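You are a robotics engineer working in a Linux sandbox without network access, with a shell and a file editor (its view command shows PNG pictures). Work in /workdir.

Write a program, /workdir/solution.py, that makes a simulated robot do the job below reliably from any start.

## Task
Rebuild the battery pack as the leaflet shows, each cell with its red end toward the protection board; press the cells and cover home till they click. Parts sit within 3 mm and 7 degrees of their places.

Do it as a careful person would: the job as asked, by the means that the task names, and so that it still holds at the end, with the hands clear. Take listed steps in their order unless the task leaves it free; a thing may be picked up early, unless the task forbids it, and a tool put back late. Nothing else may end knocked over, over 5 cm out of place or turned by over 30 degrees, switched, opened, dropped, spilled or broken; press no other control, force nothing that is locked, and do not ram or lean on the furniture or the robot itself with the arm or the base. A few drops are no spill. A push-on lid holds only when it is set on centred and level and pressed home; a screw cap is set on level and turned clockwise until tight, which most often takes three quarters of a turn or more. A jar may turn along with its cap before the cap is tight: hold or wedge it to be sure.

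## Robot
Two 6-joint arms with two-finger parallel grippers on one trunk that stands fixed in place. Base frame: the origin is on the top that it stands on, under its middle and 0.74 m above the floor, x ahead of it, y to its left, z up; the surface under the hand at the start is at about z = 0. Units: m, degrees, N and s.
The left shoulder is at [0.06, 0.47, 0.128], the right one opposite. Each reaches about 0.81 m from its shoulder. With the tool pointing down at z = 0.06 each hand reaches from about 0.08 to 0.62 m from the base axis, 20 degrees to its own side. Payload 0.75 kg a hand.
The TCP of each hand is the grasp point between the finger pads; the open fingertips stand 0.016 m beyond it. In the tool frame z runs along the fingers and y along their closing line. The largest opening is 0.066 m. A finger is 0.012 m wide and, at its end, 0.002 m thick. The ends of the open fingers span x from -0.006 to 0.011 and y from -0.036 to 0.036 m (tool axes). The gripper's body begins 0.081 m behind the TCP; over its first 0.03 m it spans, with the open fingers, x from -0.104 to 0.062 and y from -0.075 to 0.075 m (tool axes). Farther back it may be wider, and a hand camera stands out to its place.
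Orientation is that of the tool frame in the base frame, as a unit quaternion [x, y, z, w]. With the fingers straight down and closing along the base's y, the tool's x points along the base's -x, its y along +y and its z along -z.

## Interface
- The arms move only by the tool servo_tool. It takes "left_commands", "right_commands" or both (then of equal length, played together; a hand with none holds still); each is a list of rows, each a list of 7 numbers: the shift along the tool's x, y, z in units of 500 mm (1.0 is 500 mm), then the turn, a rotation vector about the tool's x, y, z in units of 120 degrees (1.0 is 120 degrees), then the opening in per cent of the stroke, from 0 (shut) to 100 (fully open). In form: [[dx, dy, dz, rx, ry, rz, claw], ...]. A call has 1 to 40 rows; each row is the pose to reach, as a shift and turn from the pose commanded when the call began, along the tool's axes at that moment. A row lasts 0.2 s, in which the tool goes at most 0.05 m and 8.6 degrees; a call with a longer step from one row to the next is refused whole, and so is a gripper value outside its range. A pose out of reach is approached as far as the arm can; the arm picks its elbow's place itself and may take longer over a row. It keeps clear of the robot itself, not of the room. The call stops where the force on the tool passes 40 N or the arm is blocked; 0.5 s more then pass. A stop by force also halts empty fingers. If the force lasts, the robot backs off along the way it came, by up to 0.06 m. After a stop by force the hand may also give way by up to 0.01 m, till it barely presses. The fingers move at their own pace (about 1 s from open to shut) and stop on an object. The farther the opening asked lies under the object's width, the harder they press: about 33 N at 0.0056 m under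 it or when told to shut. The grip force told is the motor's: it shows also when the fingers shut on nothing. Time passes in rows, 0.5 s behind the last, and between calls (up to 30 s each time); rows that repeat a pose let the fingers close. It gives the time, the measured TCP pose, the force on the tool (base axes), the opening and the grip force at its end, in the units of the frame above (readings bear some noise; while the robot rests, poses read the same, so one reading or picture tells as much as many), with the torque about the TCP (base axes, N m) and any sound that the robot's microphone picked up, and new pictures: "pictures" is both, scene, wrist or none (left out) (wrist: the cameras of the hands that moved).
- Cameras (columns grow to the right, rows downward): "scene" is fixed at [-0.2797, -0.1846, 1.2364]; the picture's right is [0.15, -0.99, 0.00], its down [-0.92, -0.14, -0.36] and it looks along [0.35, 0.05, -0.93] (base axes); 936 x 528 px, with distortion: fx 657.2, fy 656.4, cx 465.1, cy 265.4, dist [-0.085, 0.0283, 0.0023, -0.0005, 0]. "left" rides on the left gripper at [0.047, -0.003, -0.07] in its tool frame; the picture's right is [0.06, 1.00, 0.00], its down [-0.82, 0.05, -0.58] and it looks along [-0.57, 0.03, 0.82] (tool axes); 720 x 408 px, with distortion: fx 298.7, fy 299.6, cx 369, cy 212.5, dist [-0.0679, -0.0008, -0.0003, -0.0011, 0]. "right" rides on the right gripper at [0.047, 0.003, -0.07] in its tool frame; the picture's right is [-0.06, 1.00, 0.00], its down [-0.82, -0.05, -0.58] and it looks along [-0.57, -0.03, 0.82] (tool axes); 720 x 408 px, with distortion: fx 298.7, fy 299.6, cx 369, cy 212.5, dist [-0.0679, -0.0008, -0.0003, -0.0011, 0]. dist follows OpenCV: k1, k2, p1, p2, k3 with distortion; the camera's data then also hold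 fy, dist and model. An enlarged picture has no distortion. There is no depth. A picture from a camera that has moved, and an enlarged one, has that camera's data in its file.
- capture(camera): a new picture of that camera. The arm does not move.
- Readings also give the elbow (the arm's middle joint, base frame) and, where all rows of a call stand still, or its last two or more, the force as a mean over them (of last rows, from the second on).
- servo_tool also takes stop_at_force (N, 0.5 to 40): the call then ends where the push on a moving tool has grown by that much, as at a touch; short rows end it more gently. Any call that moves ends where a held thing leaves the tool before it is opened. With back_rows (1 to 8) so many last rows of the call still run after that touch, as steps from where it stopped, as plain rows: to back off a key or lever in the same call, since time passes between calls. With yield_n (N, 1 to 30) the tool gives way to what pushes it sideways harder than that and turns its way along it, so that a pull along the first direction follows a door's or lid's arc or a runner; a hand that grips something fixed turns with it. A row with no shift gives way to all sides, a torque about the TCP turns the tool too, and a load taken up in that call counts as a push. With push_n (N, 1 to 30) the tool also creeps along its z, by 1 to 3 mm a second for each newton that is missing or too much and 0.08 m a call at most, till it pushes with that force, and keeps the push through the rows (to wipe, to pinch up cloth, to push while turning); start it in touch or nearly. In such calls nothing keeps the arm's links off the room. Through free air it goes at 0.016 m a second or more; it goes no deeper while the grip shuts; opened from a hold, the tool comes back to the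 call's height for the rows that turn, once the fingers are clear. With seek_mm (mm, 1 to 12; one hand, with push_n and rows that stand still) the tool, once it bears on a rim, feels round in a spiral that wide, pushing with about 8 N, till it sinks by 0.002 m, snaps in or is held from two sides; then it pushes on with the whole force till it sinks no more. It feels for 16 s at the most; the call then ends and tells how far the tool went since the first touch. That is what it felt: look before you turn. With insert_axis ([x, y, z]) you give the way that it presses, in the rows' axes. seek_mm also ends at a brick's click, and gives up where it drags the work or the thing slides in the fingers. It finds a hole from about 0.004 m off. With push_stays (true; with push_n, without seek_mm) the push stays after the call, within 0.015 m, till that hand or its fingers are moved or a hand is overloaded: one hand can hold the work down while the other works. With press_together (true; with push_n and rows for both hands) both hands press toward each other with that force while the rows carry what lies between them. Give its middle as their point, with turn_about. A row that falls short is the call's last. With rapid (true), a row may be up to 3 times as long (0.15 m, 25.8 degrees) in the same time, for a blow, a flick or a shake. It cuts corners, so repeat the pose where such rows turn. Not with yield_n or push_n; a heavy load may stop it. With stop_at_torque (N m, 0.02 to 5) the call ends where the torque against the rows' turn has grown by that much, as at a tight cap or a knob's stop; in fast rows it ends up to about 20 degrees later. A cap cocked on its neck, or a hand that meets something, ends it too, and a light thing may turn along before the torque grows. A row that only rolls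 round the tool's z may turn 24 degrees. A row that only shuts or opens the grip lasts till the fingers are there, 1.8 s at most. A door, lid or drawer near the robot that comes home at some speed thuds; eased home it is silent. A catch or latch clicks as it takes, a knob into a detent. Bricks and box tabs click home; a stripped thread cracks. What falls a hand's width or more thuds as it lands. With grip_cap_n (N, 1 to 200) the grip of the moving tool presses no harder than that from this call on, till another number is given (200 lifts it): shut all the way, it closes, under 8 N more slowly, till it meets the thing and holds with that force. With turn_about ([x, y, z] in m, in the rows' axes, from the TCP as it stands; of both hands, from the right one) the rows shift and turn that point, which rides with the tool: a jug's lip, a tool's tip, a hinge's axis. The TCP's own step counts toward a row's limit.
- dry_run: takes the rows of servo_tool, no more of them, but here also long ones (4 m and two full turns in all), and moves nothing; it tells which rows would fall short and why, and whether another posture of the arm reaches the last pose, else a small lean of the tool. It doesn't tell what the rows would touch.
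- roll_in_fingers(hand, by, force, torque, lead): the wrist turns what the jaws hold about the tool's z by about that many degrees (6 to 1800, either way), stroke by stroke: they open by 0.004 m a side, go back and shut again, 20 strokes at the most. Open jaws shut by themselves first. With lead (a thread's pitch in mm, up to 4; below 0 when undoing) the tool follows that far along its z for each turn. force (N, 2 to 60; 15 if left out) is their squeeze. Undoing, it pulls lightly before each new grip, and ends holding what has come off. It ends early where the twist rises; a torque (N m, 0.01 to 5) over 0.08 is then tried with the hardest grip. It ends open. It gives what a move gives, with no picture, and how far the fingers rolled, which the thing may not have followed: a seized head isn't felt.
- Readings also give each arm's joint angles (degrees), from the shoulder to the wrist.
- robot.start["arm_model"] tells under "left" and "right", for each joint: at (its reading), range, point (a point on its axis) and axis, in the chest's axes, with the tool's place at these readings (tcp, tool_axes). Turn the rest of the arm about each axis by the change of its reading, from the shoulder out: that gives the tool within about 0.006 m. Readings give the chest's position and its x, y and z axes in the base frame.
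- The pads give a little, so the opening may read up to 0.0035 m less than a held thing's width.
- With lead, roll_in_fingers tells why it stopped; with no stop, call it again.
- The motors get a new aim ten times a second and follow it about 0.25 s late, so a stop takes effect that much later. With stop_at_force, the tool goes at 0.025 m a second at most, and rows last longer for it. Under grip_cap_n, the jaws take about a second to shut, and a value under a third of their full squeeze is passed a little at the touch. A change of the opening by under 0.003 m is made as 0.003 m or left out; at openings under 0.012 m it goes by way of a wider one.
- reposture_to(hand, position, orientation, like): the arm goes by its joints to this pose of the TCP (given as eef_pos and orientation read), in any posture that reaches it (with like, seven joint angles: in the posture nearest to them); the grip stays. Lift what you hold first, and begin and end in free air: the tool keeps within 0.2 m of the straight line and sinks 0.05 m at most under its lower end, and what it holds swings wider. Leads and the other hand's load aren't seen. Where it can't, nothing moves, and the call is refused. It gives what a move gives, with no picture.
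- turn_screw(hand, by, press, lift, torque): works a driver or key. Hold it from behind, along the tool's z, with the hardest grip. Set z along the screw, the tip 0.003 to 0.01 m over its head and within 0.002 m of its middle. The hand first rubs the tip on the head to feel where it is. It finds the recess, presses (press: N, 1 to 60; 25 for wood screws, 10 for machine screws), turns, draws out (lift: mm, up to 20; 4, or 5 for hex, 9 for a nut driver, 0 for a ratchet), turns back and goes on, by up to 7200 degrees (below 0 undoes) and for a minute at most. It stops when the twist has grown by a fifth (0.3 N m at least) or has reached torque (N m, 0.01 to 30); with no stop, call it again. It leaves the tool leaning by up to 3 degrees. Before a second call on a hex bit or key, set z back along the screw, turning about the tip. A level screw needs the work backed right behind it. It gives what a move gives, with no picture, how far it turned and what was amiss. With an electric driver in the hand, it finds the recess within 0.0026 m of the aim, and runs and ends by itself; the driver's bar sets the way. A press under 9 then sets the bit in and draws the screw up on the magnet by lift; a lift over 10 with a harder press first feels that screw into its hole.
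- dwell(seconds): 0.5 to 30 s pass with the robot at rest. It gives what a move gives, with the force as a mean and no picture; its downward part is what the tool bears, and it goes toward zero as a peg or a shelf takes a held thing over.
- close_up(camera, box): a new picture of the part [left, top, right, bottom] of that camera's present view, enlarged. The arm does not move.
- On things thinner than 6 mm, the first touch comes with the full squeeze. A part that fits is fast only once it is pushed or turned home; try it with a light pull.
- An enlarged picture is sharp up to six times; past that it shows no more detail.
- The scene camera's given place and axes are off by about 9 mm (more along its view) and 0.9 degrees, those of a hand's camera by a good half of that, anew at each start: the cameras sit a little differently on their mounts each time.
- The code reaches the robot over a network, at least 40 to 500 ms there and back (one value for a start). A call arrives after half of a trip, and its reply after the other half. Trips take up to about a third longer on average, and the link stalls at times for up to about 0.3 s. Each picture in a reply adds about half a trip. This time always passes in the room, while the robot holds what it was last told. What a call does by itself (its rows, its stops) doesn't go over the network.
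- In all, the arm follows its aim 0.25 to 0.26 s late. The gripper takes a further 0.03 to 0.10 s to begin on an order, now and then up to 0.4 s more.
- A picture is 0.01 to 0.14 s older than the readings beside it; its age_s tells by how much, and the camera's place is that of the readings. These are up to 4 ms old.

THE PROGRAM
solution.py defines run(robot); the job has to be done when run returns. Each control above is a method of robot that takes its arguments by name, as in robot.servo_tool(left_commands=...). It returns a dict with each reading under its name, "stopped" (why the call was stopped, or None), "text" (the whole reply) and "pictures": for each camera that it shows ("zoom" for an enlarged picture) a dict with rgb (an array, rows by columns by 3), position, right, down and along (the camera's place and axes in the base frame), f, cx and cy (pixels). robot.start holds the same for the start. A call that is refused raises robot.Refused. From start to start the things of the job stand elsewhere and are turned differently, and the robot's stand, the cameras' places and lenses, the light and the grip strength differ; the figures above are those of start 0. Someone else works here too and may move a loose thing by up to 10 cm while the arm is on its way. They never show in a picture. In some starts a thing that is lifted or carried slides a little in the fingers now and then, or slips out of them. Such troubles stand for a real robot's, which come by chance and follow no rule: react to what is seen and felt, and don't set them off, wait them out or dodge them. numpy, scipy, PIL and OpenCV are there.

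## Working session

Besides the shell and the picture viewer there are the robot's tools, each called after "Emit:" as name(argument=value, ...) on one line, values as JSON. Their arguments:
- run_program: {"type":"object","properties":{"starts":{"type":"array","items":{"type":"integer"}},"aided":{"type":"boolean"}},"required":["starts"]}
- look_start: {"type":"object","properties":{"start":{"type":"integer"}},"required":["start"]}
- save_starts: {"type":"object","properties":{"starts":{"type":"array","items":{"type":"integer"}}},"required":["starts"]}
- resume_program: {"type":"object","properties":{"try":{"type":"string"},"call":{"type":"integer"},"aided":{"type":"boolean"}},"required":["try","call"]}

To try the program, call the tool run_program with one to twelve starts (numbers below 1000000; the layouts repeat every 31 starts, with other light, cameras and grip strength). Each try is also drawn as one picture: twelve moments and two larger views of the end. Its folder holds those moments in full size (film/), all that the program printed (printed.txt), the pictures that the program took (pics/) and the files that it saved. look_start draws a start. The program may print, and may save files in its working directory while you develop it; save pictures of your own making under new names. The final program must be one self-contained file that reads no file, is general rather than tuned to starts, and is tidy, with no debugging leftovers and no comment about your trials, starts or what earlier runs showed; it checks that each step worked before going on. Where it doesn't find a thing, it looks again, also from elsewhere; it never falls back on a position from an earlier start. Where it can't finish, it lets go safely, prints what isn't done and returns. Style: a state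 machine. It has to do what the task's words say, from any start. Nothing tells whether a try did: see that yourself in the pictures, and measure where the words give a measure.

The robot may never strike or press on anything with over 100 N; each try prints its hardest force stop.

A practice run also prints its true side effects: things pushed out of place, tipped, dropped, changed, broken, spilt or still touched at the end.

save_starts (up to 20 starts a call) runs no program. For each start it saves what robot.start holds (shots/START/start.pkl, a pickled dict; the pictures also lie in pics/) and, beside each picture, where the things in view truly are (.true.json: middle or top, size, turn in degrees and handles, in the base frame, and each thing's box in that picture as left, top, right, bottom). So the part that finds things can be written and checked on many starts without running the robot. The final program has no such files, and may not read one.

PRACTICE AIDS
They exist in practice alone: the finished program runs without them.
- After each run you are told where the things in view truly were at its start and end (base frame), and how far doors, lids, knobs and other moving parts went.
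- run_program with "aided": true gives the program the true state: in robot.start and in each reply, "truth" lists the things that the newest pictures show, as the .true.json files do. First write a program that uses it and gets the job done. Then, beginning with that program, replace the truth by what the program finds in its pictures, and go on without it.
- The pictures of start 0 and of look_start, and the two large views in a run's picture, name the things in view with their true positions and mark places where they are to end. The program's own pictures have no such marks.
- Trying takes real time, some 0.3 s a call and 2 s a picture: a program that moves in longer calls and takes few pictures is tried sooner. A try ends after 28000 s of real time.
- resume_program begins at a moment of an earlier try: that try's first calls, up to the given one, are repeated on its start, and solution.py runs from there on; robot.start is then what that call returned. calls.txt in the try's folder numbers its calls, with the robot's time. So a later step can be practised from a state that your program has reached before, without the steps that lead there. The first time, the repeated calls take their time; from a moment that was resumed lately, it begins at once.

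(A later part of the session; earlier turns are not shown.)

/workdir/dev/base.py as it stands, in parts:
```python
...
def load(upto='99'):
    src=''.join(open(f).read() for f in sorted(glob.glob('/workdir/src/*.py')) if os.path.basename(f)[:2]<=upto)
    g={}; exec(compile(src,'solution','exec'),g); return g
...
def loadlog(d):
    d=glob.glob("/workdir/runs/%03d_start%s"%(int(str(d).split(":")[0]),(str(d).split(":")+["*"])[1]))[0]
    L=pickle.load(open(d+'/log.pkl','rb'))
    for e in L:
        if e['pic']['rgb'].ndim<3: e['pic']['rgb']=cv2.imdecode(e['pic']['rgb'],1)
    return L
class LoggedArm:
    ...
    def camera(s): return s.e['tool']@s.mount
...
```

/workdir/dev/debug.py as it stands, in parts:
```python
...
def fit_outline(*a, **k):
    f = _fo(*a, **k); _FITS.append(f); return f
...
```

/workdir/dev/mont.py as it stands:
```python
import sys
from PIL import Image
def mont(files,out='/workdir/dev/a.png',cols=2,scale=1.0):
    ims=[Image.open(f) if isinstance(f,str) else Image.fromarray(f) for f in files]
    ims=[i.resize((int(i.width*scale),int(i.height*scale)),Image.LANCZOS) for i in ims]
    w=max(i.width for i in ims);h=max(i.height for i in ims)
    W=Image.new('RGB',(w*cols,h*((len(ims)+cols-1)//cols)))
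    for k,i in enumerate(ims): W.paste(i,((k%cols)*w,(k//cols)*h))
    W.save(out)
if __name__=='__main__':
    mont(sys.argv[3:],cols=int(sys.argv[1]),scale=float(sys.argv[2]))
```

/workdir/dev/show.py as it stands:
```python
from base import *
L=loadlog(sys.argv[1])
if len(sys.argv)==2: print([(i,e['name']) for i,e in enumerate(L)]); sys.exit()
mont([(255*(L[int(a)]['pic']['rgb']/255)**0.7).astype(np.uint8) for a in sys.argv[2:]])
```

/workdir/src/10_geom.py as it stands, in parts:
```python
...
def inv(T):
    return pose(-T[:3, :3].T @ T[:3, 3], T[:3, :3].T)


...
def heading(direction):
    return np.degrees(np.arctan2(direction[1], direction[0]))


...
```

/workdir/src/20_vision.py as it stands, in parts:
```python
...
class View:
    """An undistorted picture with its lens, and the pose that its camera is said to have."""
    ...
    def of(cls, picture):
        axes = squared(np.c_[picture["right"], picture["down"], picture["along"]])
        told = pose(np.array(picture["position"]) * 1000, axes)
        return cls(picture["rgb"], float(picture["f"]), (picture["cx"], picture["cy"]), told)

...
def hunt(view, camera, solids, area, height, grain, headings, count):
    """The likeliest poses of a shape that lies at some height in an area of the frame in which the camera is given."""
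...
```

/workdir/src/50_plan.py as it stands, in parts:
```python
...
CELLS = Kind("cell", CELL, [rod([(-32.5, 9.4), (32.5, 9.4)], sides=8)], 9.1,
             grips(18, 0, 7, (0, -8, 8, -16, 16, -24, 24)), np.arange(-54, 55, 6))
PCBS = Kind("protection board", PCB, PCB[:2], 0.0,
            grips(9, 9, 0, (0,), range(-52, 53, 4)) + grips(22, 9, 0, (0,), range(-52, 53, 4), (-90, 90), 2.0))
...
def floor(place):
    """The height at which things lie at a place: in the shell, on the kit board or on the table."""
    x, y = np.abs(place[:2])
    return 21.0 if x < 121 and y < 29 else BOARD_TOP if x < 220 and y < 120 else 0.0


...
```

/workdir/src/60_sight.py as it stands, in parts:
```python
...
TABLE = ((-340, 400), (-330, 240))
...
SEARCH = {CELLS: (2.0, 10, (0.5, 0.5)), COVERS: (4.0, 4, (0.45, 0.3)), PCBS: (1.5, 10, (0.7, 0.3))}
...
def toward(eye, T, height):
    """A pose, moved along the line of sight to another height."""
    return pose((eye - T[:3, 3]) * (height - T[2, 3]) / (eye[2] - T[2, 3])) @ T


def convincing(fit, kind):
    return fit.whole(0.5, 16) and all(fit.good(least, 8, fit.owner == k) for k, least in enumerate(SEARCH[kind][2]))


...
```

View /workdir/runs/017_start60/film.png

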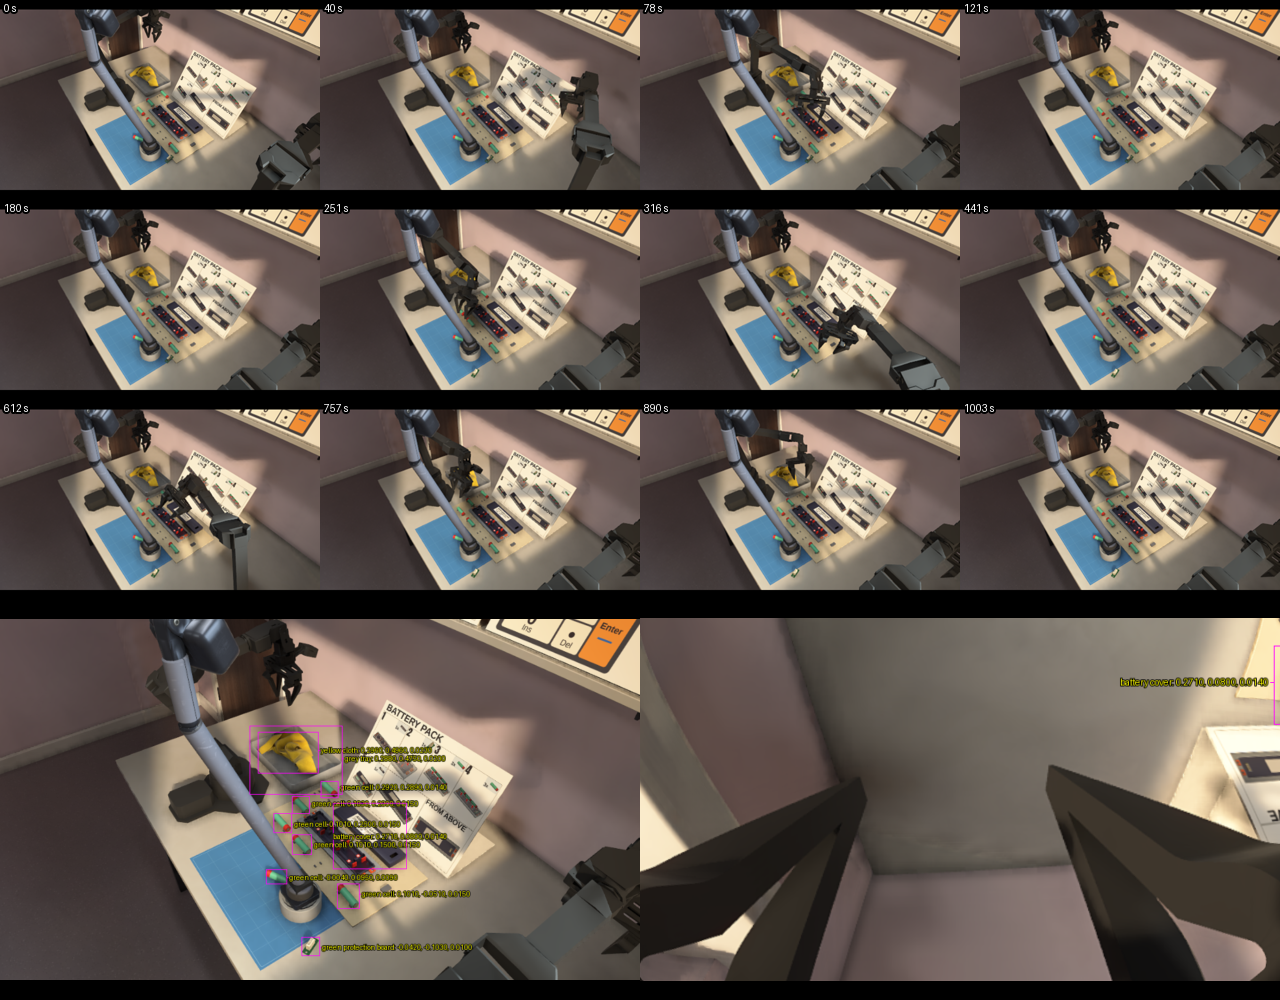

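```bash
cd /workdir/dev && python show.py 17:60 | cut -c1-700; grep -n "pic \|^> " ../runs/017_start60/log.txt | sed -n '/choose/,$p' | head -16
```

```text
[(0, 'begin'), (1, 'survey'), (2, 'survey'), (3, 'calibrate'), (4, 'calibrate'), (5, 'calibrate'), (6, 'calibrate'), (7, 'calibrate'), (8, 'calibrate'), (9, 'calibrate'), (10, 'calibrate'), (11, 'calibrate'), (12, 'calibrate'), (13, 'search'), (14, 'search'), (15, 'search'), (16, 'search'), (17, 'search'), (18, 'search'), (19, 'search'), (20, 'search'), (21, 'search'), (22, 'approach'), (23, 'look_around'), (24, 'approach'), (25, 'look_around'), (26, 'survey'), (27, 'search'), (28, 'search'), (29, 'search'), (30, 'search'), (31, 'search'), (32, 'search'), (33, 'search'), (34, 'search'), (35, 'search'), (36, 'survey'), (37, 'search'), (38, 'search'), (39, 'search'), (40, 'search'), (41, 'sear
58:> choose call 78
60:> approach call 78
61:   pic 22 right f933
64:> look_around call 83
66:   pic 23 right f228
68:> choose call 85
70:> approach call 85
71:   pic 24 left f1259
74:> look_around call 91
76:   pic 25 left f228
78:> choose call 93
80:> reconsider call 93
81:> survey call 93
82:   pic 26 scene f971
85:> search call 96
86:   pic 27 right f228
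```

```bash
cd /workdir/dev && python show.py 17:60 2 22 23 24 25 26
```

```text
(no output)
```

View /workdir/dev/a.png

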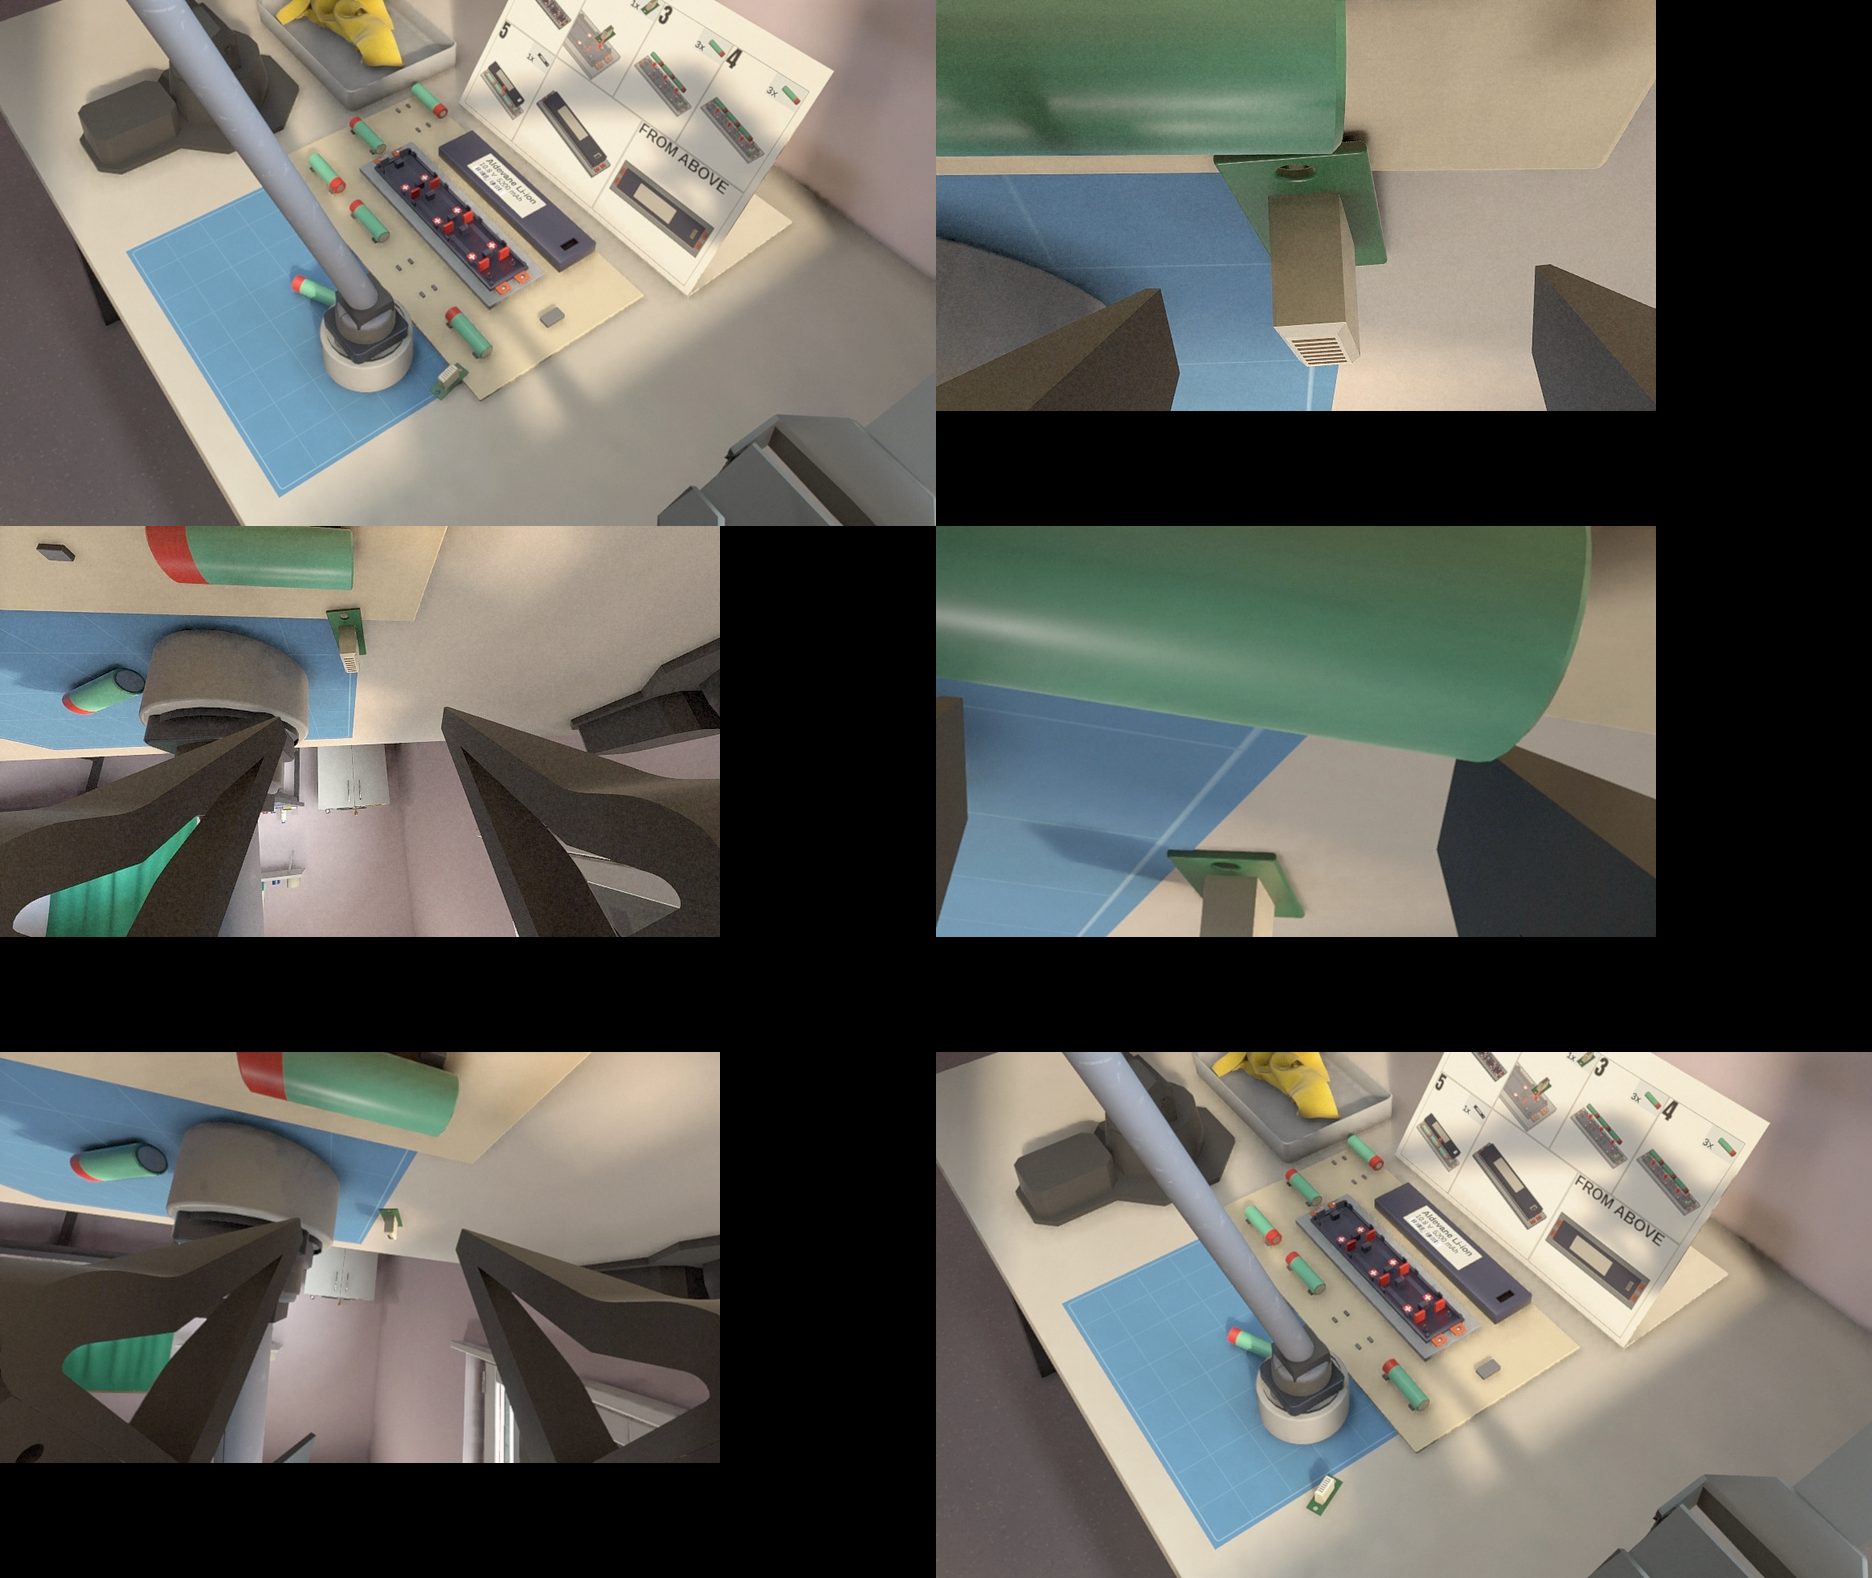

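```bash
cd /workdir/dev && python - <<'EOF'
import pickle
st=pickle.load(open('../shots/29/start.pkl','rb'))
print(st['text'][:3000])
for k,v in st['arm_model']['right'].items(): print(k,v)
EOF
cat exp4.py; cat xlib.py | head -50; grep -rh "joints allow" ../runs/*/printed.txt ../runs/*/log.txt 2>/dev/null | head -5
```

```text
time: 0.0
left_eef_pos: [0.3778, 0.417, 0.2604]
left_orientation: [0.001, 1.0, 0.003, -0.01]
left_ft_force: [-0.2, -0.3, 0.4]
left_moment: [-0.01, -0.03, -0.02]
left_gripper_width: 0.0659
left_finger_force: 0.0
left_joint angles: [9.5, -6.0, 0.0, 90.8, -0.1, 96.4, 9.3]
left_elbow: [0.087, 0.4651, 0.4327]
right_eef_pos: [0.3949, -0.4692, 0.2023]
right_orientation: [-0.004, 1.0, -0.001, -0.009]
right_ft_force: [0.5, -0.3, 0.6]
right_moment: [0.04, 0.01, -0.02]
right_gripper_width: 0.0659
right_finger_force: 0.0
right_joint angles: [0.2, -3.7, 0.0, 99.3, -0.1, 85.5, -0.3]
right_elbow: [0.0998, -0.47, 0.4308]
chest position: [-0.0002, 0.0001, 0.128]
chest axes: [[1.0, 0.0, 0.0], [0.0, 1.0, 0.0], [0.0, 0.0, 1.0]]
at [0.24, -3.68, 0.0, 99.28, -0.13, 85.5, -0.3]
range [[-175.0, 175.0], [-104.0, 70.0], [0.0, 0.0], [2.0, 178.0], [-175.0, 175.0], [-105.0, 126.0], [-175.0, 175.0]]
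point [[0.06, -0.47, -0.048], [0.06, -0.47, 0.0], [0.06, -0.47, 0.0], [0.1002, -0.4698, 0.3032], [0.2992, -0.469, 0.2837], [0.3988, -0.4686, 0.274], [0.3968, -0.4688, 0.1693]]
axis [[0.0, 0.0, 1.0], [-0.0043, 1.0, 0.0], [0.0, 0.0, 0.0], [-0.0043, 1.0, 0.0], [0.9952, 0.0043, -0.0975], [-0.0045, 1.0, -0.0023], [-0.0191, -0.0024, -0.9998]]
slides [False, False, False, False, False, False, False]
tcp [0.395, -0.469, 0.0743]
tool_axes [[-0.9998, -0.0089, 0.0183], [-0.0089, 1.0, -0.0022], [-0.0183, -0.0024, -0.9998]]
def run(robot):
    arms=[XArm(robot,s) for s in ('right','left')]
    for A,g in zip(arms,(-1,1)):
        A.go(pose(A.T[:3,3]+[-30,0,30],A.T[:3,:3])); A.go(tool((270,g*480,250),0))
    A=arms[0]
    A.go(tool((280,-200,200),0))
    def probe(direction,z,tilt,yaw,r0=240):
        d=turn(EZ,direction)@EX; R=turn(np.cross(EZ,d),tilt)@turn(EZ,yaw)@DOWN
        rs=[r0-6*i for i in range(37)]
        rows=rows_to(A,[pose((280,-200,200),turn(EZ,yaw/2)@DOWN),pose((280,-200,200),turn(EZ,yaw)@DOWN),pose(d*r0+EZ*z,R)]+[pose(d*r+EZ*z,R) for r in rs])
        t=xt(robot.dry_run(right_commands=rows))
        m=re.search(r'\(row (\d+): ([^;]*); short by ([\d.]+) m and ([\d.]+)',' '.join(t))
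        if not m: return 'free'
        k=int(m[1])-4
        why='B' if 'body' in m[2] else m[2]
        return f'{rs[k]+float(m[3])*1000:.0f}{why}' if k>=0 else f'pre{m[1]}{why}{m[3]}'
    for z in (20,100,200,350):
        print('z',z,[(a,probe(a,z,0,0)) for a in (30,15,0,-15,-30,-45,-60,-75,-90)])
    for tilt in (15,30,45,60):
        for yaw in (0,90,180):
            print('tilt',tilt,'yaw',yaw,[(a,probe(a,20,tilt,yaw)) for a in (0,-30,-60,-80)])
import pickle
np.set_printoptions(precision=2,suppress=True,linewidth=160)
DOWN=np.diag([-1.,1,-1]); LOG=[]; MOV=[]
class XArm:
    def __init__(s,robot,side):
        s.r=robot;s.side=side;s.ch=Chain(robot.start['arm_model'][side],robot.start);s.upd(robot.start);s.c=s.ch.zero.copy();s.claw=100
    def upd(s,r):
        s.last=r; s.T=pose(np.array(r[s.side+'_eef_pos'])*1e3,Rotation.from_quat(r[s.side+'_orientation']).as_matrix()); s.q=np.array(r[s.side+'_joint angles'])[MOVING]; s.w=r[s.side+'_gripper_width']*1e3
    def goq(s,q,hold=0,v=35,tag='',n=1,**k):
        A=s.ch.at(s.c);d,a=gap(A,s.ch.at(q)); n=int(max(n,np.ceil(d/v),np.ceil(a/7)))
        rows=[list(unstep(inv(A)@s.ch.at(s.c+(q-s.c)*(i+1)/n))*([1/500]*3+[57.29578/120]*3))+[s.claw] for i in range(n)]
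        rows+=[rows[-1]]*hold
        r=s.r.servo_tool(**{s.side+'_commands':rows},**k); q0=s.q; s.upd(r); s.c=q
        MOV.append(dict(side=s.side,tag=tag,c=q,q=s.q,q0=q0,T=s.T,F=r[s.side+'_ft_force'],M=r[s.side+'_moment']))
        extra=xt(r)
        if r['stopped'] or extra: print(s.side,tag,r['stopped'],extra)
    def go(s,T,**k):
        q=s.c
        for f in (.25,.5,.75,1): q=s.ch.solve(blend(s.ch.at(s.c),T,f),q) if q is not None else None
        if q is None or s.ch.room(q)<3: print('skip',T[:3,3]); return False
        s.goq(q,**k); return True
    def snap(s,name,box=(0,0,720,408)):
        r=s.r.close_up(camera=s.side,box=list(box)); LOG.append(dict(name=name,side=s.side,pic=r['pictures']['zoom'],T=s.T,q=s.q,c=s.c,w=s.w,F=s.last[s.side+'_ft_force']))
def tool(p,yaw,pitch=0,lean=0): return pose(p,turn(EZ,yaw)@turn(EY,pitch)@turn(EX,lean)@DOWN)

import re
def xt(r): return [l for l in r['text'].split('\n') if not re.match(r'(left|right)_(eef_pos|orientation|ft_force|moment|gripper_width|finger_force|joint angles|elbow|mean force):|time:|chest |(left|right) joints allow',l)]
def rows_to(A,Ts):
    C=A.ch.at(A.c); return [list(unstep(inv(C)@T)*([1/500]*3+[57.29578/120]*3))+[A.claw] for T in Ts]
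right joints allow a turn about the tool's z of: [130.0, -210.0]
right  None ["right joints allow a turn about the tool's z of: [130.0, -210.0]"]
right  None ["right joints allow a turn about the tool's z of: [170.0, -170.0]"]
left  None ["left joints allow a turn about the tool's z of: [230.0, -120.0]"]
left  None ["left joints allow a turn about the tool's z of: [170.0, -180.0]"]
```

```bash
cd /workdir && cat runs/008_start27/printed.txt | cut -c1-420 | head -70
```

```text
z 20 [(30, 'pre3joint 2 at its end (1 is at the shoulder)0.014'), (15, '187B'), (0, '170B'), (-15, '165B'), (-30, '172B'), (-45, '195B'), (-60, '241B'), (-75, 'pre3B0.073'), (-90, 'pre3B0.143')]
z 100 [(30, 'pre3the arm is stretched0.038'), (15, '189B'), (0, '171B'), (-15, '166B'), (-30, '175B'), (-45, '196B'), (-60, '242B'), (-75, 'pre3B0.063'), (-90, 'pre3B0.127')]
z 200 [(30, 'pre3the arm is stretched0.077'), (15, 'pre3the arm is stretched0.021'), (0, '173B'), (-15, '169B'), (-30, '176B'), (-45, '198B'), (-60, 'pre3B0.004'), (-75, 'pre3B0.059'), (-90, 'pre3B0.122')]
z 350 [(30, 'pre3joint 5 at its end (1 is at the shoulder)0.152'), (15, 'pre3joint 5 at its end (1 is at the shoulder)0.106'), (0, 'pre3joint 5 at its end (1 is at the shoulder)0.058'), (-15, 'pre3joint 5 at its end (1 is at the shoulder)0.012'), (-30, '179B'), (-45, '201B'), (-60, 'pre3B0.01'), (-75, 'pre3B0.074'), (-90, 'pre3B0.141')]
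tilt 15 yaw 0 [(0, '118B'), (-30, '121B'), (-60, '190B'), (-80, 'pre3B0.075')]
tilt 15 yaw 90 [(0, '118B'), (-30, '121B'), (-60, '190B'), (-80, 'pre3B0.078')]
tilt 15 yaw 180 [(0, 'pre2joint 6 at its end (1 is at the shoulder)0.001'), (-30, 'pre2joint 6 at its end (1 is at the shoulder)0.001'), (-60, 'pre2joint 6 at its end (1 is at the shoulder)0.001'), (-80, 'pre2joint 6 at its end (1 is at the shoulder)0.001')]
tilt 30 yaw 0 [(0, '69B'), (-30, '72B'), (-60, '141B'), (-80, 'pre3B0.051')]
tilt 30 yaw 90 [(0, '87B'), (-30, '85B'), (-60, '141B'), (-80, 'pre3B0.052')]
tilt 30 yaw 180 [(0, 'pre2joint 6 at its end (1 is at the shoulder)0.001'), (-30, 'pre2joint 6 at its end (1 is at the shoulder)0.001'), (-60, 'pre2joint 6 at its end (1 is at the shoulder)0.001'), (-80, 'pre2joint 6 at its end (1 is at the shoulder)0.001')]
tilt 45 yaw 0 [(0, '46B'), (-30, '71B'), (-60, '98B'), (-80, 'pre3B0.026')]
tilt 45 yaw 90 [(0, '87B'), (-30, '84B'), (-60, '99B'), (-80, 'pre3B0.027')]
tilt 45 yaw 180 [(0, 'pre2joint 6 at its end (1 is at the shoulder)0.001'), (-30, 'pre2joint 6 at its end (1 is at the shoulder)0.001'), (-60, 'pre2joint 6 at its end (1 is at the shoulder)0.001'), (-80, 'pre2joint 6 at its end (1 is at the shoulder)0.001')]
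tilt 60 yaw 0 [(0, '48B'), (-30, '70B'), (-60, '82B'), (-80, 'pre3B0.03')]
tilt 60 yaw 90 [(0, '82B'), (-30, '80B'), (-60, '71B'), (-80, 'pre3B0.029')]
tilt 60 yaw 180 [(0, 'pre2joint 6 at its end (1 is at the shoulder)0.001'), (-30, 'pre2joint 6 at its end (1 is at the shoulder)0.001'), (-60, 'pre2joint 6 at its end (1 is at the shoulder)0.001'), (-80, 'pre2joint 6 at its end (1 is at the shoulder)0.001')]
```

```bash
cd /workdir && grep "loose" runs/017_start60/log.txt | sed 's/|y\([-0-9.]*\) p[^)]*)/|\1)/g' | head -8; for s in 3 30; do grep -B6 -A3 "> look_around" runs/016_start$s/log.txt | grep -v "pic " | sed 's/|y\([-0-9.]*\) p[^)]*)/|\1)/g' | cut -c1-260; done
```

```text
   loose ce(-190.0 109.1 13.9|0.5) ce(-148.9 -81.8 14.0|-0.2) ce(-49.2 -81.8 14.0|-179.9) ce(150.2 -81.7 14.0|179.9) co(18.7 88.4 4.7|-0.5)
   loose ce(-190.0 109.1 13.9|0.5) ce(-148.9 -81.8 14.0|-0.2) ce(-49.2 -81.8 14.0|-179.9) ce(150.2 -81.7 14.0|179.9) co(18.7 88.4 4.7|-0.5) pr(184.1 -132.5 0.7|-81.4) ce(6.5 -187.8 8.8|-151.5) ce(-179.9 0.9 11.8|-179.8)
   loose ce(-190.0 109.1 13.9|0.5) ce(-148.9 -81.8 14.0|-0.2) ce(-49.2 -81.8 14.0|-179.9) ce(150.2 -81.7 14.0|179.9) co(18.7 88.4 4.7|-0.5) ce(6.5 -187.8 8.8|-151.5) ce(-179.9 0.9 11.8|-179.8) pr(182.6 -135.7 1.3|-79.9)
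   loose ce(-190.0 109.1 13.9|0.5) ce(-148.9 -81.8 14.0|-0.2) ce(-49.2 -81.8 14.0|-179.9) ce(150.2 -81.7 14.0|179.9) co(18.7 88.4 4.7|-0.5) ce(6.5 -187.8 8.8|-151.5) ce(-179.9 0.9 11.8|-179.8) pr(205.7 -228.2 -1.8|-66.5)
   loose ce(-189.8 108.9 14.0|0.4) ce(151.3 -81.1 14.0|178.6) ce(-148.9 -81.8 14.0|-0.2) ce(-49.2 -81.8 14.0|-179.9) co(18.7 88.5 4.7|-0.5)
   loose ce(-189.8 108.9 14.0|0.4) ce(151.3 -81.1 14.0|178.6) ce(-148.9 -81.8 14.0|-0.2) ce(-49.2 -81.8 14.0|-179.9) co(18.7 88.5 4.7|-0.5) ce(4.8 -187.6 6.8|-153.1) pr(203.1 -223.4 -0.6|113.8) ce(-179.7 0.7 12.7|179.9)
   loose ce(-190.0 109.1 13.9|0.4) ce(151.2 -81.1 14.0|178.6) ce(-148.9 -81.8 14.0|-0.2) ce(-49.2 -81.9 14.0|-179.9) co(18.7 88.5 4.7|-0.5)
   loose ce(-190.0 109.1 13.9|0.4) ce(151.2 -81.1 14.0|178.6) ce(-148.9 -81.8 14.0|-0.2) ce(-49.2 -81.9 14.0|-179.9) co(18.7 88.5 4.7|-0.5) ce(5.3 -187.4 7.6|-152.5) pr(201.9 -224.1 -0.6|-66.5) ce(-179.8 0.5 11.9|-179.7)
> choose call 93
   plan cell 2 of the far row right 0.69 (174.3 -70.3 14.1|-57.6) (174.3 -70.3 7.1|t0) try 1
> approach call 93
   refine_part None 0.02/282(e0.04/84) 0.06/228(e0.00/66) 0.00/218(e0.00/73)
   plan right 0.69 (174.3 -70.3 7.1|t0)
> look_around call 97
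      glide True (176.0 -70.9 89.6|t0) [ 0.7 -1.  -0.7] [ 0.7 -0.9 -3.2]
   loose ce(51.3 -204.0 9.1|-30.0) ce(-64.1 -108.0 14.1|36.7) ce(-168.5 103.6 14.0|26.5) ce(-228.6 -22.1 9.1|-90.7) ce(-137.6 -92.3 14.1|116.1) co(20.2 88.2 4.5|-0.5) ce(187.0 -15.0 13.4|12.5)
> choose call 281
   plan cell 3 of the near row left 25.30 (-134.7 -134.3 6.9|175.4) (-134.7 -134.3 6.9|t31) try 1
> approach call 281
   refine_part None 0.02/208(e0.00/68) 0.04/231(e0.02/66) 0.03/191(e0.00/63)
   plan left 25.30 (-134.7 -134.3 6.9|t31)
> look_around call 287
      glide True (-141.6 -120.0 79.8|t30) [-0.5 -0.6  0.5] [ 0.3 -1.1 -3.7]
   loose co(19.7 88.9 4.7|0.0) ce(-215.3 -160.6 7.2|176.7)
```

```bash
cd /workdir/dev && cat > t35.py <<'EOF'
from base import *
L=loadlog(sys.argv[1]); e=L[int(sys.argv[2])]; view=View.of(e['pic']); camera=e['scene']
f=lambda T:'(%.1f %.1f %.1f|%.0f)'%(*T[:3,3],heading(T[:3,0]))
img=None
for kind in (CELLS,PCBS):
    grain,angle,_=SEARCH[kind]; height,eye=kind.rest+3,camera[:3,3]
    for s,T in hunt(view,camera,kind.solids[:2],TABLE,height,grain,np.arange(0,360,angle),12):
        T=toward(eye,T,kind.rest+floor(T[:3,3]))
        fit=fit_outline(view,kind.solids,inv(camera)@T,[6,6,1,0.5,1,6],[4,3,2,1.5],(),spacing=2)
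        print(kind.name[:4],'%.3f'%s,f(camera@fit.T),'%.2f/%d'%(fit.support,len(fit.found)),'ends %.2f/%d'%(fit.found[fit.ends].mean(),fit.ends.sum()),*['%.2f/%d'%(fit.found[fit.owner==k].mean(),(fit.owner==k).sum()) for k in (0,1) if (fit.owner==k).any()],convincing(fit,kind))
EOF
python t35.py 17:60 26; python t35.py 17:60 2 | head -20; cat t22.py t23.py | head -60
```

```text
cell 0.706 (-189.9 109.0 14.0|0) 0.72/64 ends 0.85/27 0.55/40 1.00/24 True
cell 0.679 (6.4 -186.2 9.1|-151) 0.57/79 ends 0.69/26 0.44/61 1.00/18 False
cell 0.675 (151.2 -81.1 14.0|179) 0.87/84 ends 0.72/29 0.88/64 0.85/20 True
cell 0.669 (-148.9 -81.8 14.0|-0) 0.91/67 ends 0.96/27 0.85/41 1.00/26 True
cell 0.667 (-185.5 0.2 14.1|-180) 0.52/65 ends 0.04/27 0.56/48 0.41/17 False
cell 0.646 (-49.2 -81.8 14.0|180) 0.82/72 ends 0.68/28 0.83/54 0.78/18 True
cell 0.241 (54.8 -9.1 30.1|-161) 0.27/79 ends 0.44/27 0.17/60 0.58/19 False
cell 0.227 (56.6 -15.4 30.1|-179) 0.25/77 ends 0.39/28 0.12/58 0.63/19 False
cell 0.223 (-100.6 -69.3 14.1|-149) 0.34/74 ends 0.56/25 0.20/56 0.78/18 False
cell 0.223 (123.1 -8.1 30.1|-159) 0.23/81 ends 0.48/25 0.11/63 0.67/18 False
cell 0.208 (42.0 32.8 14.1|-160) 0.22/76 ends 0.38/24 0.12/58 0.56/18 False
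cell 0.205 (-92.8 -81.7 14.1|-179) 0.38/71 ends 0.43/28 0.32/53 0.56/18 False
prot 0.616 (204.1 -224.1 -0.0|114) 0.94/96 ends 0.93/40 0.90/48 1.00/38 True
prot 0.188 (-218.2 113.7 5.1|10) 0.30/63 ends 0.12/26 0.43/28 0.25/28 False
prot 0.119 (-0.6 44.8 5.0|-171) 0.18/76 ends 0.03/31 0.18/34 0.25/32 False
prot 0.115 (74.2 16.1 21.0|-60) 0.30/73 ends 0.33/33 0.34/35 0.28/32 False
prot 0.115 (2.7 -187.1 0.0|43) 0.36/87 ends 0.28/36 0.50/40 0.31/35 False
prot 0.115 (-7.1 44.5 5.0|179) 0.23/71 ends 0.03/29 0.25/32 0.26/31 False
prot 0.114 (7.9 43.3 5.0|-170) 0.22/76 ends 0.10/31 0.18/34 0.34/32 False
prot 0.113 (29.4 44.1 5.0|-172) 0.24/76 ends 0.10/30 0.17/35 0.38/32 False
prot 0.109 (-43.5 44.1 5.0|-170) 0.24/72 ends 0.13/31 0.21/33 0.32/31 False
prot 0.109 (65.3 44.5 5.0|-180) 0.28/75 ends 0.03/30 0.31/35 0.31/32 False
prot 0.109 (-64.7 43.7 5.0|-171) 0.23/71 ends 0.10/31 0.16/32 0.35/31 False
prot 0.108 (69.0 2.7 21.0|12) 0.24/82 ends 0.32/34 0.19/37 0.29/34 False
cell 0.700 (-190.0 109.1 13.9|1) 0.72/64 ends 0.85/27 0.55/40 1.00/24 True
cell 0.682 (6.5 -186.4 9.1|-151) 0.56/79 ends 0.67/27 0.43/61 1.00/18 False
cell 0.667 (-148.9 -81.8 14.0|-0) 0.93/67 ends 0.96/27 0.88/41 1.00/26 True
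cell 0.651 (-186.0 0.2 14.1|-180) 0.55/65 ends 0.07/27 0.60/48 0.41/17 False
cell 0.644 (-49.2 -81.9 14.0|180) 0.81/72 ends 0.68/28 0.81/54 0.78/18 True
cell 0.623 (150.1 -81.7 14.0|180) 0.86/84 ends 0.72/29 0.86/64 0.85/20 True
cell 0.229 (54.5 -9.1 30.1|-161) 0.24/79 ends 0.37/27 0.15/60 0.53/19 False
cell 0.229 (52.2 -15.5 30.1|-180) 0.25/77 ends 0.36/28 0.28/58 0.16/19 False
cell 0.222 (125.1 -14.4 30.1|-172) 0.35/81 ends 0.44/27 0.26/62 0.63/19 False
cell 0.218 (-100.6 -69.2 14.1|-149) 0.35/74 ends 0.60/25 0.21/56 0.78/18 False
cell 0.210 (42.3 31.9 14.1|-161) 0.21/77 ends 0.40/25 0.09/58 0.58/19 False
cell 0.196 (-92.7 -81.8 14.1|-180) 0.35/71 ends 0.39/28 0.28/53 0.56/18 False
prot 0.333 (181.6 -132.3 -0.0|103) 0.67/90 ends 0.47/38 0.68/44 0.78/36 False
prot 0.186 (-219.2 114.2 5.1|10) 0.27/64 ends 0.11/27 0.38/29 0.21/28 False
prot 0.117 (74.2 15.9 21.0|-60) 0.30/73 ends 0.30/33 0.31/35 0.28/32 False
prot 0.115 (7.7 43.2 5.0|-170) 0.20/76 ends 0.10/31 0.15/34 0.31/32 False
prot 0.113 (2.7 -187.1 0.0|43) 0.38/87 ends 0.28/36 0.50/40 0.34/35 False
prot 0.112 (27.3 44.7 5.0|-172) 0.21/76 ends 0.06/31 0.14/35 0.34/32 False
prot 0.112 (3.8 43.6 5.0|-171) 0.24/76 ends 0.06/31 0.21/34 0.34/32 False
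prot 0.112 (69.3 1.7 21.0|19) 0.24/83 ends 0.33/33 0.16/37 0.38/34 False
from base import *
L=loadlog('15:0'); ims=[]
for i in (14,16,17,18,19):
    e=L[i]; v=View.of(e['pic']); cam=e['tool']@e['mount']
    P=e['tool']@inv(e['hold']) if e['hold'] is not None else e['part'][1] if i!=17 else pose((104.2,0,18.5),turn(EZ,-90))
    c=v.pixels(move(inv(cam)@P,(0,0,8))).astype(int); r=int(32*v.f/np.linalg.norm((inv(cam)@P)[:3,3]))
    im=cv2.getRectSubPix(v.rgb,(2*r,2*r),tuple(map(float,c))); ims.append(cv2.resize((255*(im/255)**.7).astype(np.uint8),(600,600),interpolation=cv2.INTER_CUBIC))
mont(ims,cols=3)
from base import *
from scipy.optimize import minimize
D=[]
class A:
    def __init__(s,e): s.e=e; s.mount=e['mount']; s.width=e['w']
    def camera(s): return s.e['tool']@s.mount
    def blinds(s): return [x.at(inv(s.mount)) for x in fingers(s.width)]
for run,ids in (('14',(13,15,17)),('15:0',(14,17,18,20,21,24)),('15:13',())):
    L=loadlog(run)
    if not ids: ids=[i for i,e in enumerate(L) if e['name']=='check' and e['part'][0][0]=='p']
    for i in ids:
        e=L[i]; v=View.of(e['pic']); a=A(e); cam=a.camera()
        P=e['part'][1] if e['name']!='check' else pose((104.2,0,18.5),turn(EZ,-90))
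        if abs(P[0,3]-104)<4: cam=inv(fit_shell(v,a).T); P=pose((104.2,0,18.5),turn(EZ,-90))
        else: P=refine_part(v,cam,Part(PCBS,P),a.blinds()); P=pose(P[:3,3],turn(EZ,heading(P[:3,0])))
        D.append((run,i,v,cam,P,a.blinds()))
def model(p):
    L,W,l,w,h,c,th=p
    return [block((-L,L),(-W,W),(0,th),'green'),Solid([block((-l+d,l-d),(-w+d,w-d),(z,z+1)).rings[0] for d,z in ((0,th),(0,h-c),(c,h))],'light'),*[post(s*17.5,0,(th,th+.1),2.36,'red',True) for s in SIDES]]
def report(sol,doubt):
    for run,i,v,cam,P,b in D:
        f=fit_outline([v],sol,inv(cam)@P,doubt,[2,1.5,1,.7],b,spacing=2); print(run,i,'%.2f'%f.support,unstep(inv(P)@cam@f.T)/DEGREES,[round(f.found[f.owner==k].mean(),2) for k in (0,1)])
report(PCB,[3]*6)
p=np.array([22,9,11,4.6,19.6,1.0,1.6])
for it in range(3):
    sol=model(p); Ts=[fit_outline([v],sol,inv(cam)@P,[3,3,.05 if abs(P[0,3]-104)<4 else 2,.02,.02,3],[2,1.5,1],b,spacing=2).T for run,i,v,cam,P,b in D]
    def cost(p):
        sol=model(p); t=0
        for (run,i,v,cam,P,b),T in zip(D,Ts):
            s=v.f/np.linalg.norm(T[:3,3]); tags,pts,inw,tg,st=match(v,sol,T,s*1.0,b,3); m=((tg-v.pixels(move(T,pts)))*inw).sum(1)/s
            t-=(st*np.exp(-(m/.35)**2)).mean()
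        return t/len(D)
    r=minimize(cost,p,method='Powell',options=dict(xtol=.02,maxfev=200,direc=np.eye(7)*.15),bounds=[(21,23),(8,10),(10,12),(4,5.5),(18,21.5),(.3,2.5),(1,2.2)]); p=r.x; print(p,r.fun)
report(model(p),[3]*6)
ims=[]
for k in (0,4,5):
    run,i,v,cam,P,b=D[k]; T=Ts[k]; img=overlay(v,model(p),T,b,up=2); c=(v.pixels(move(T,(0,0,8)))*2); r=int(56*v.f/np.linalg.norm(T[:3,3]))
    ims.append(cv2.resize(cv2.getRectSubPix(img,(2*r,2*r),tuple(map(float,c))),(620,620)))
mont(ims,cols=3)
```

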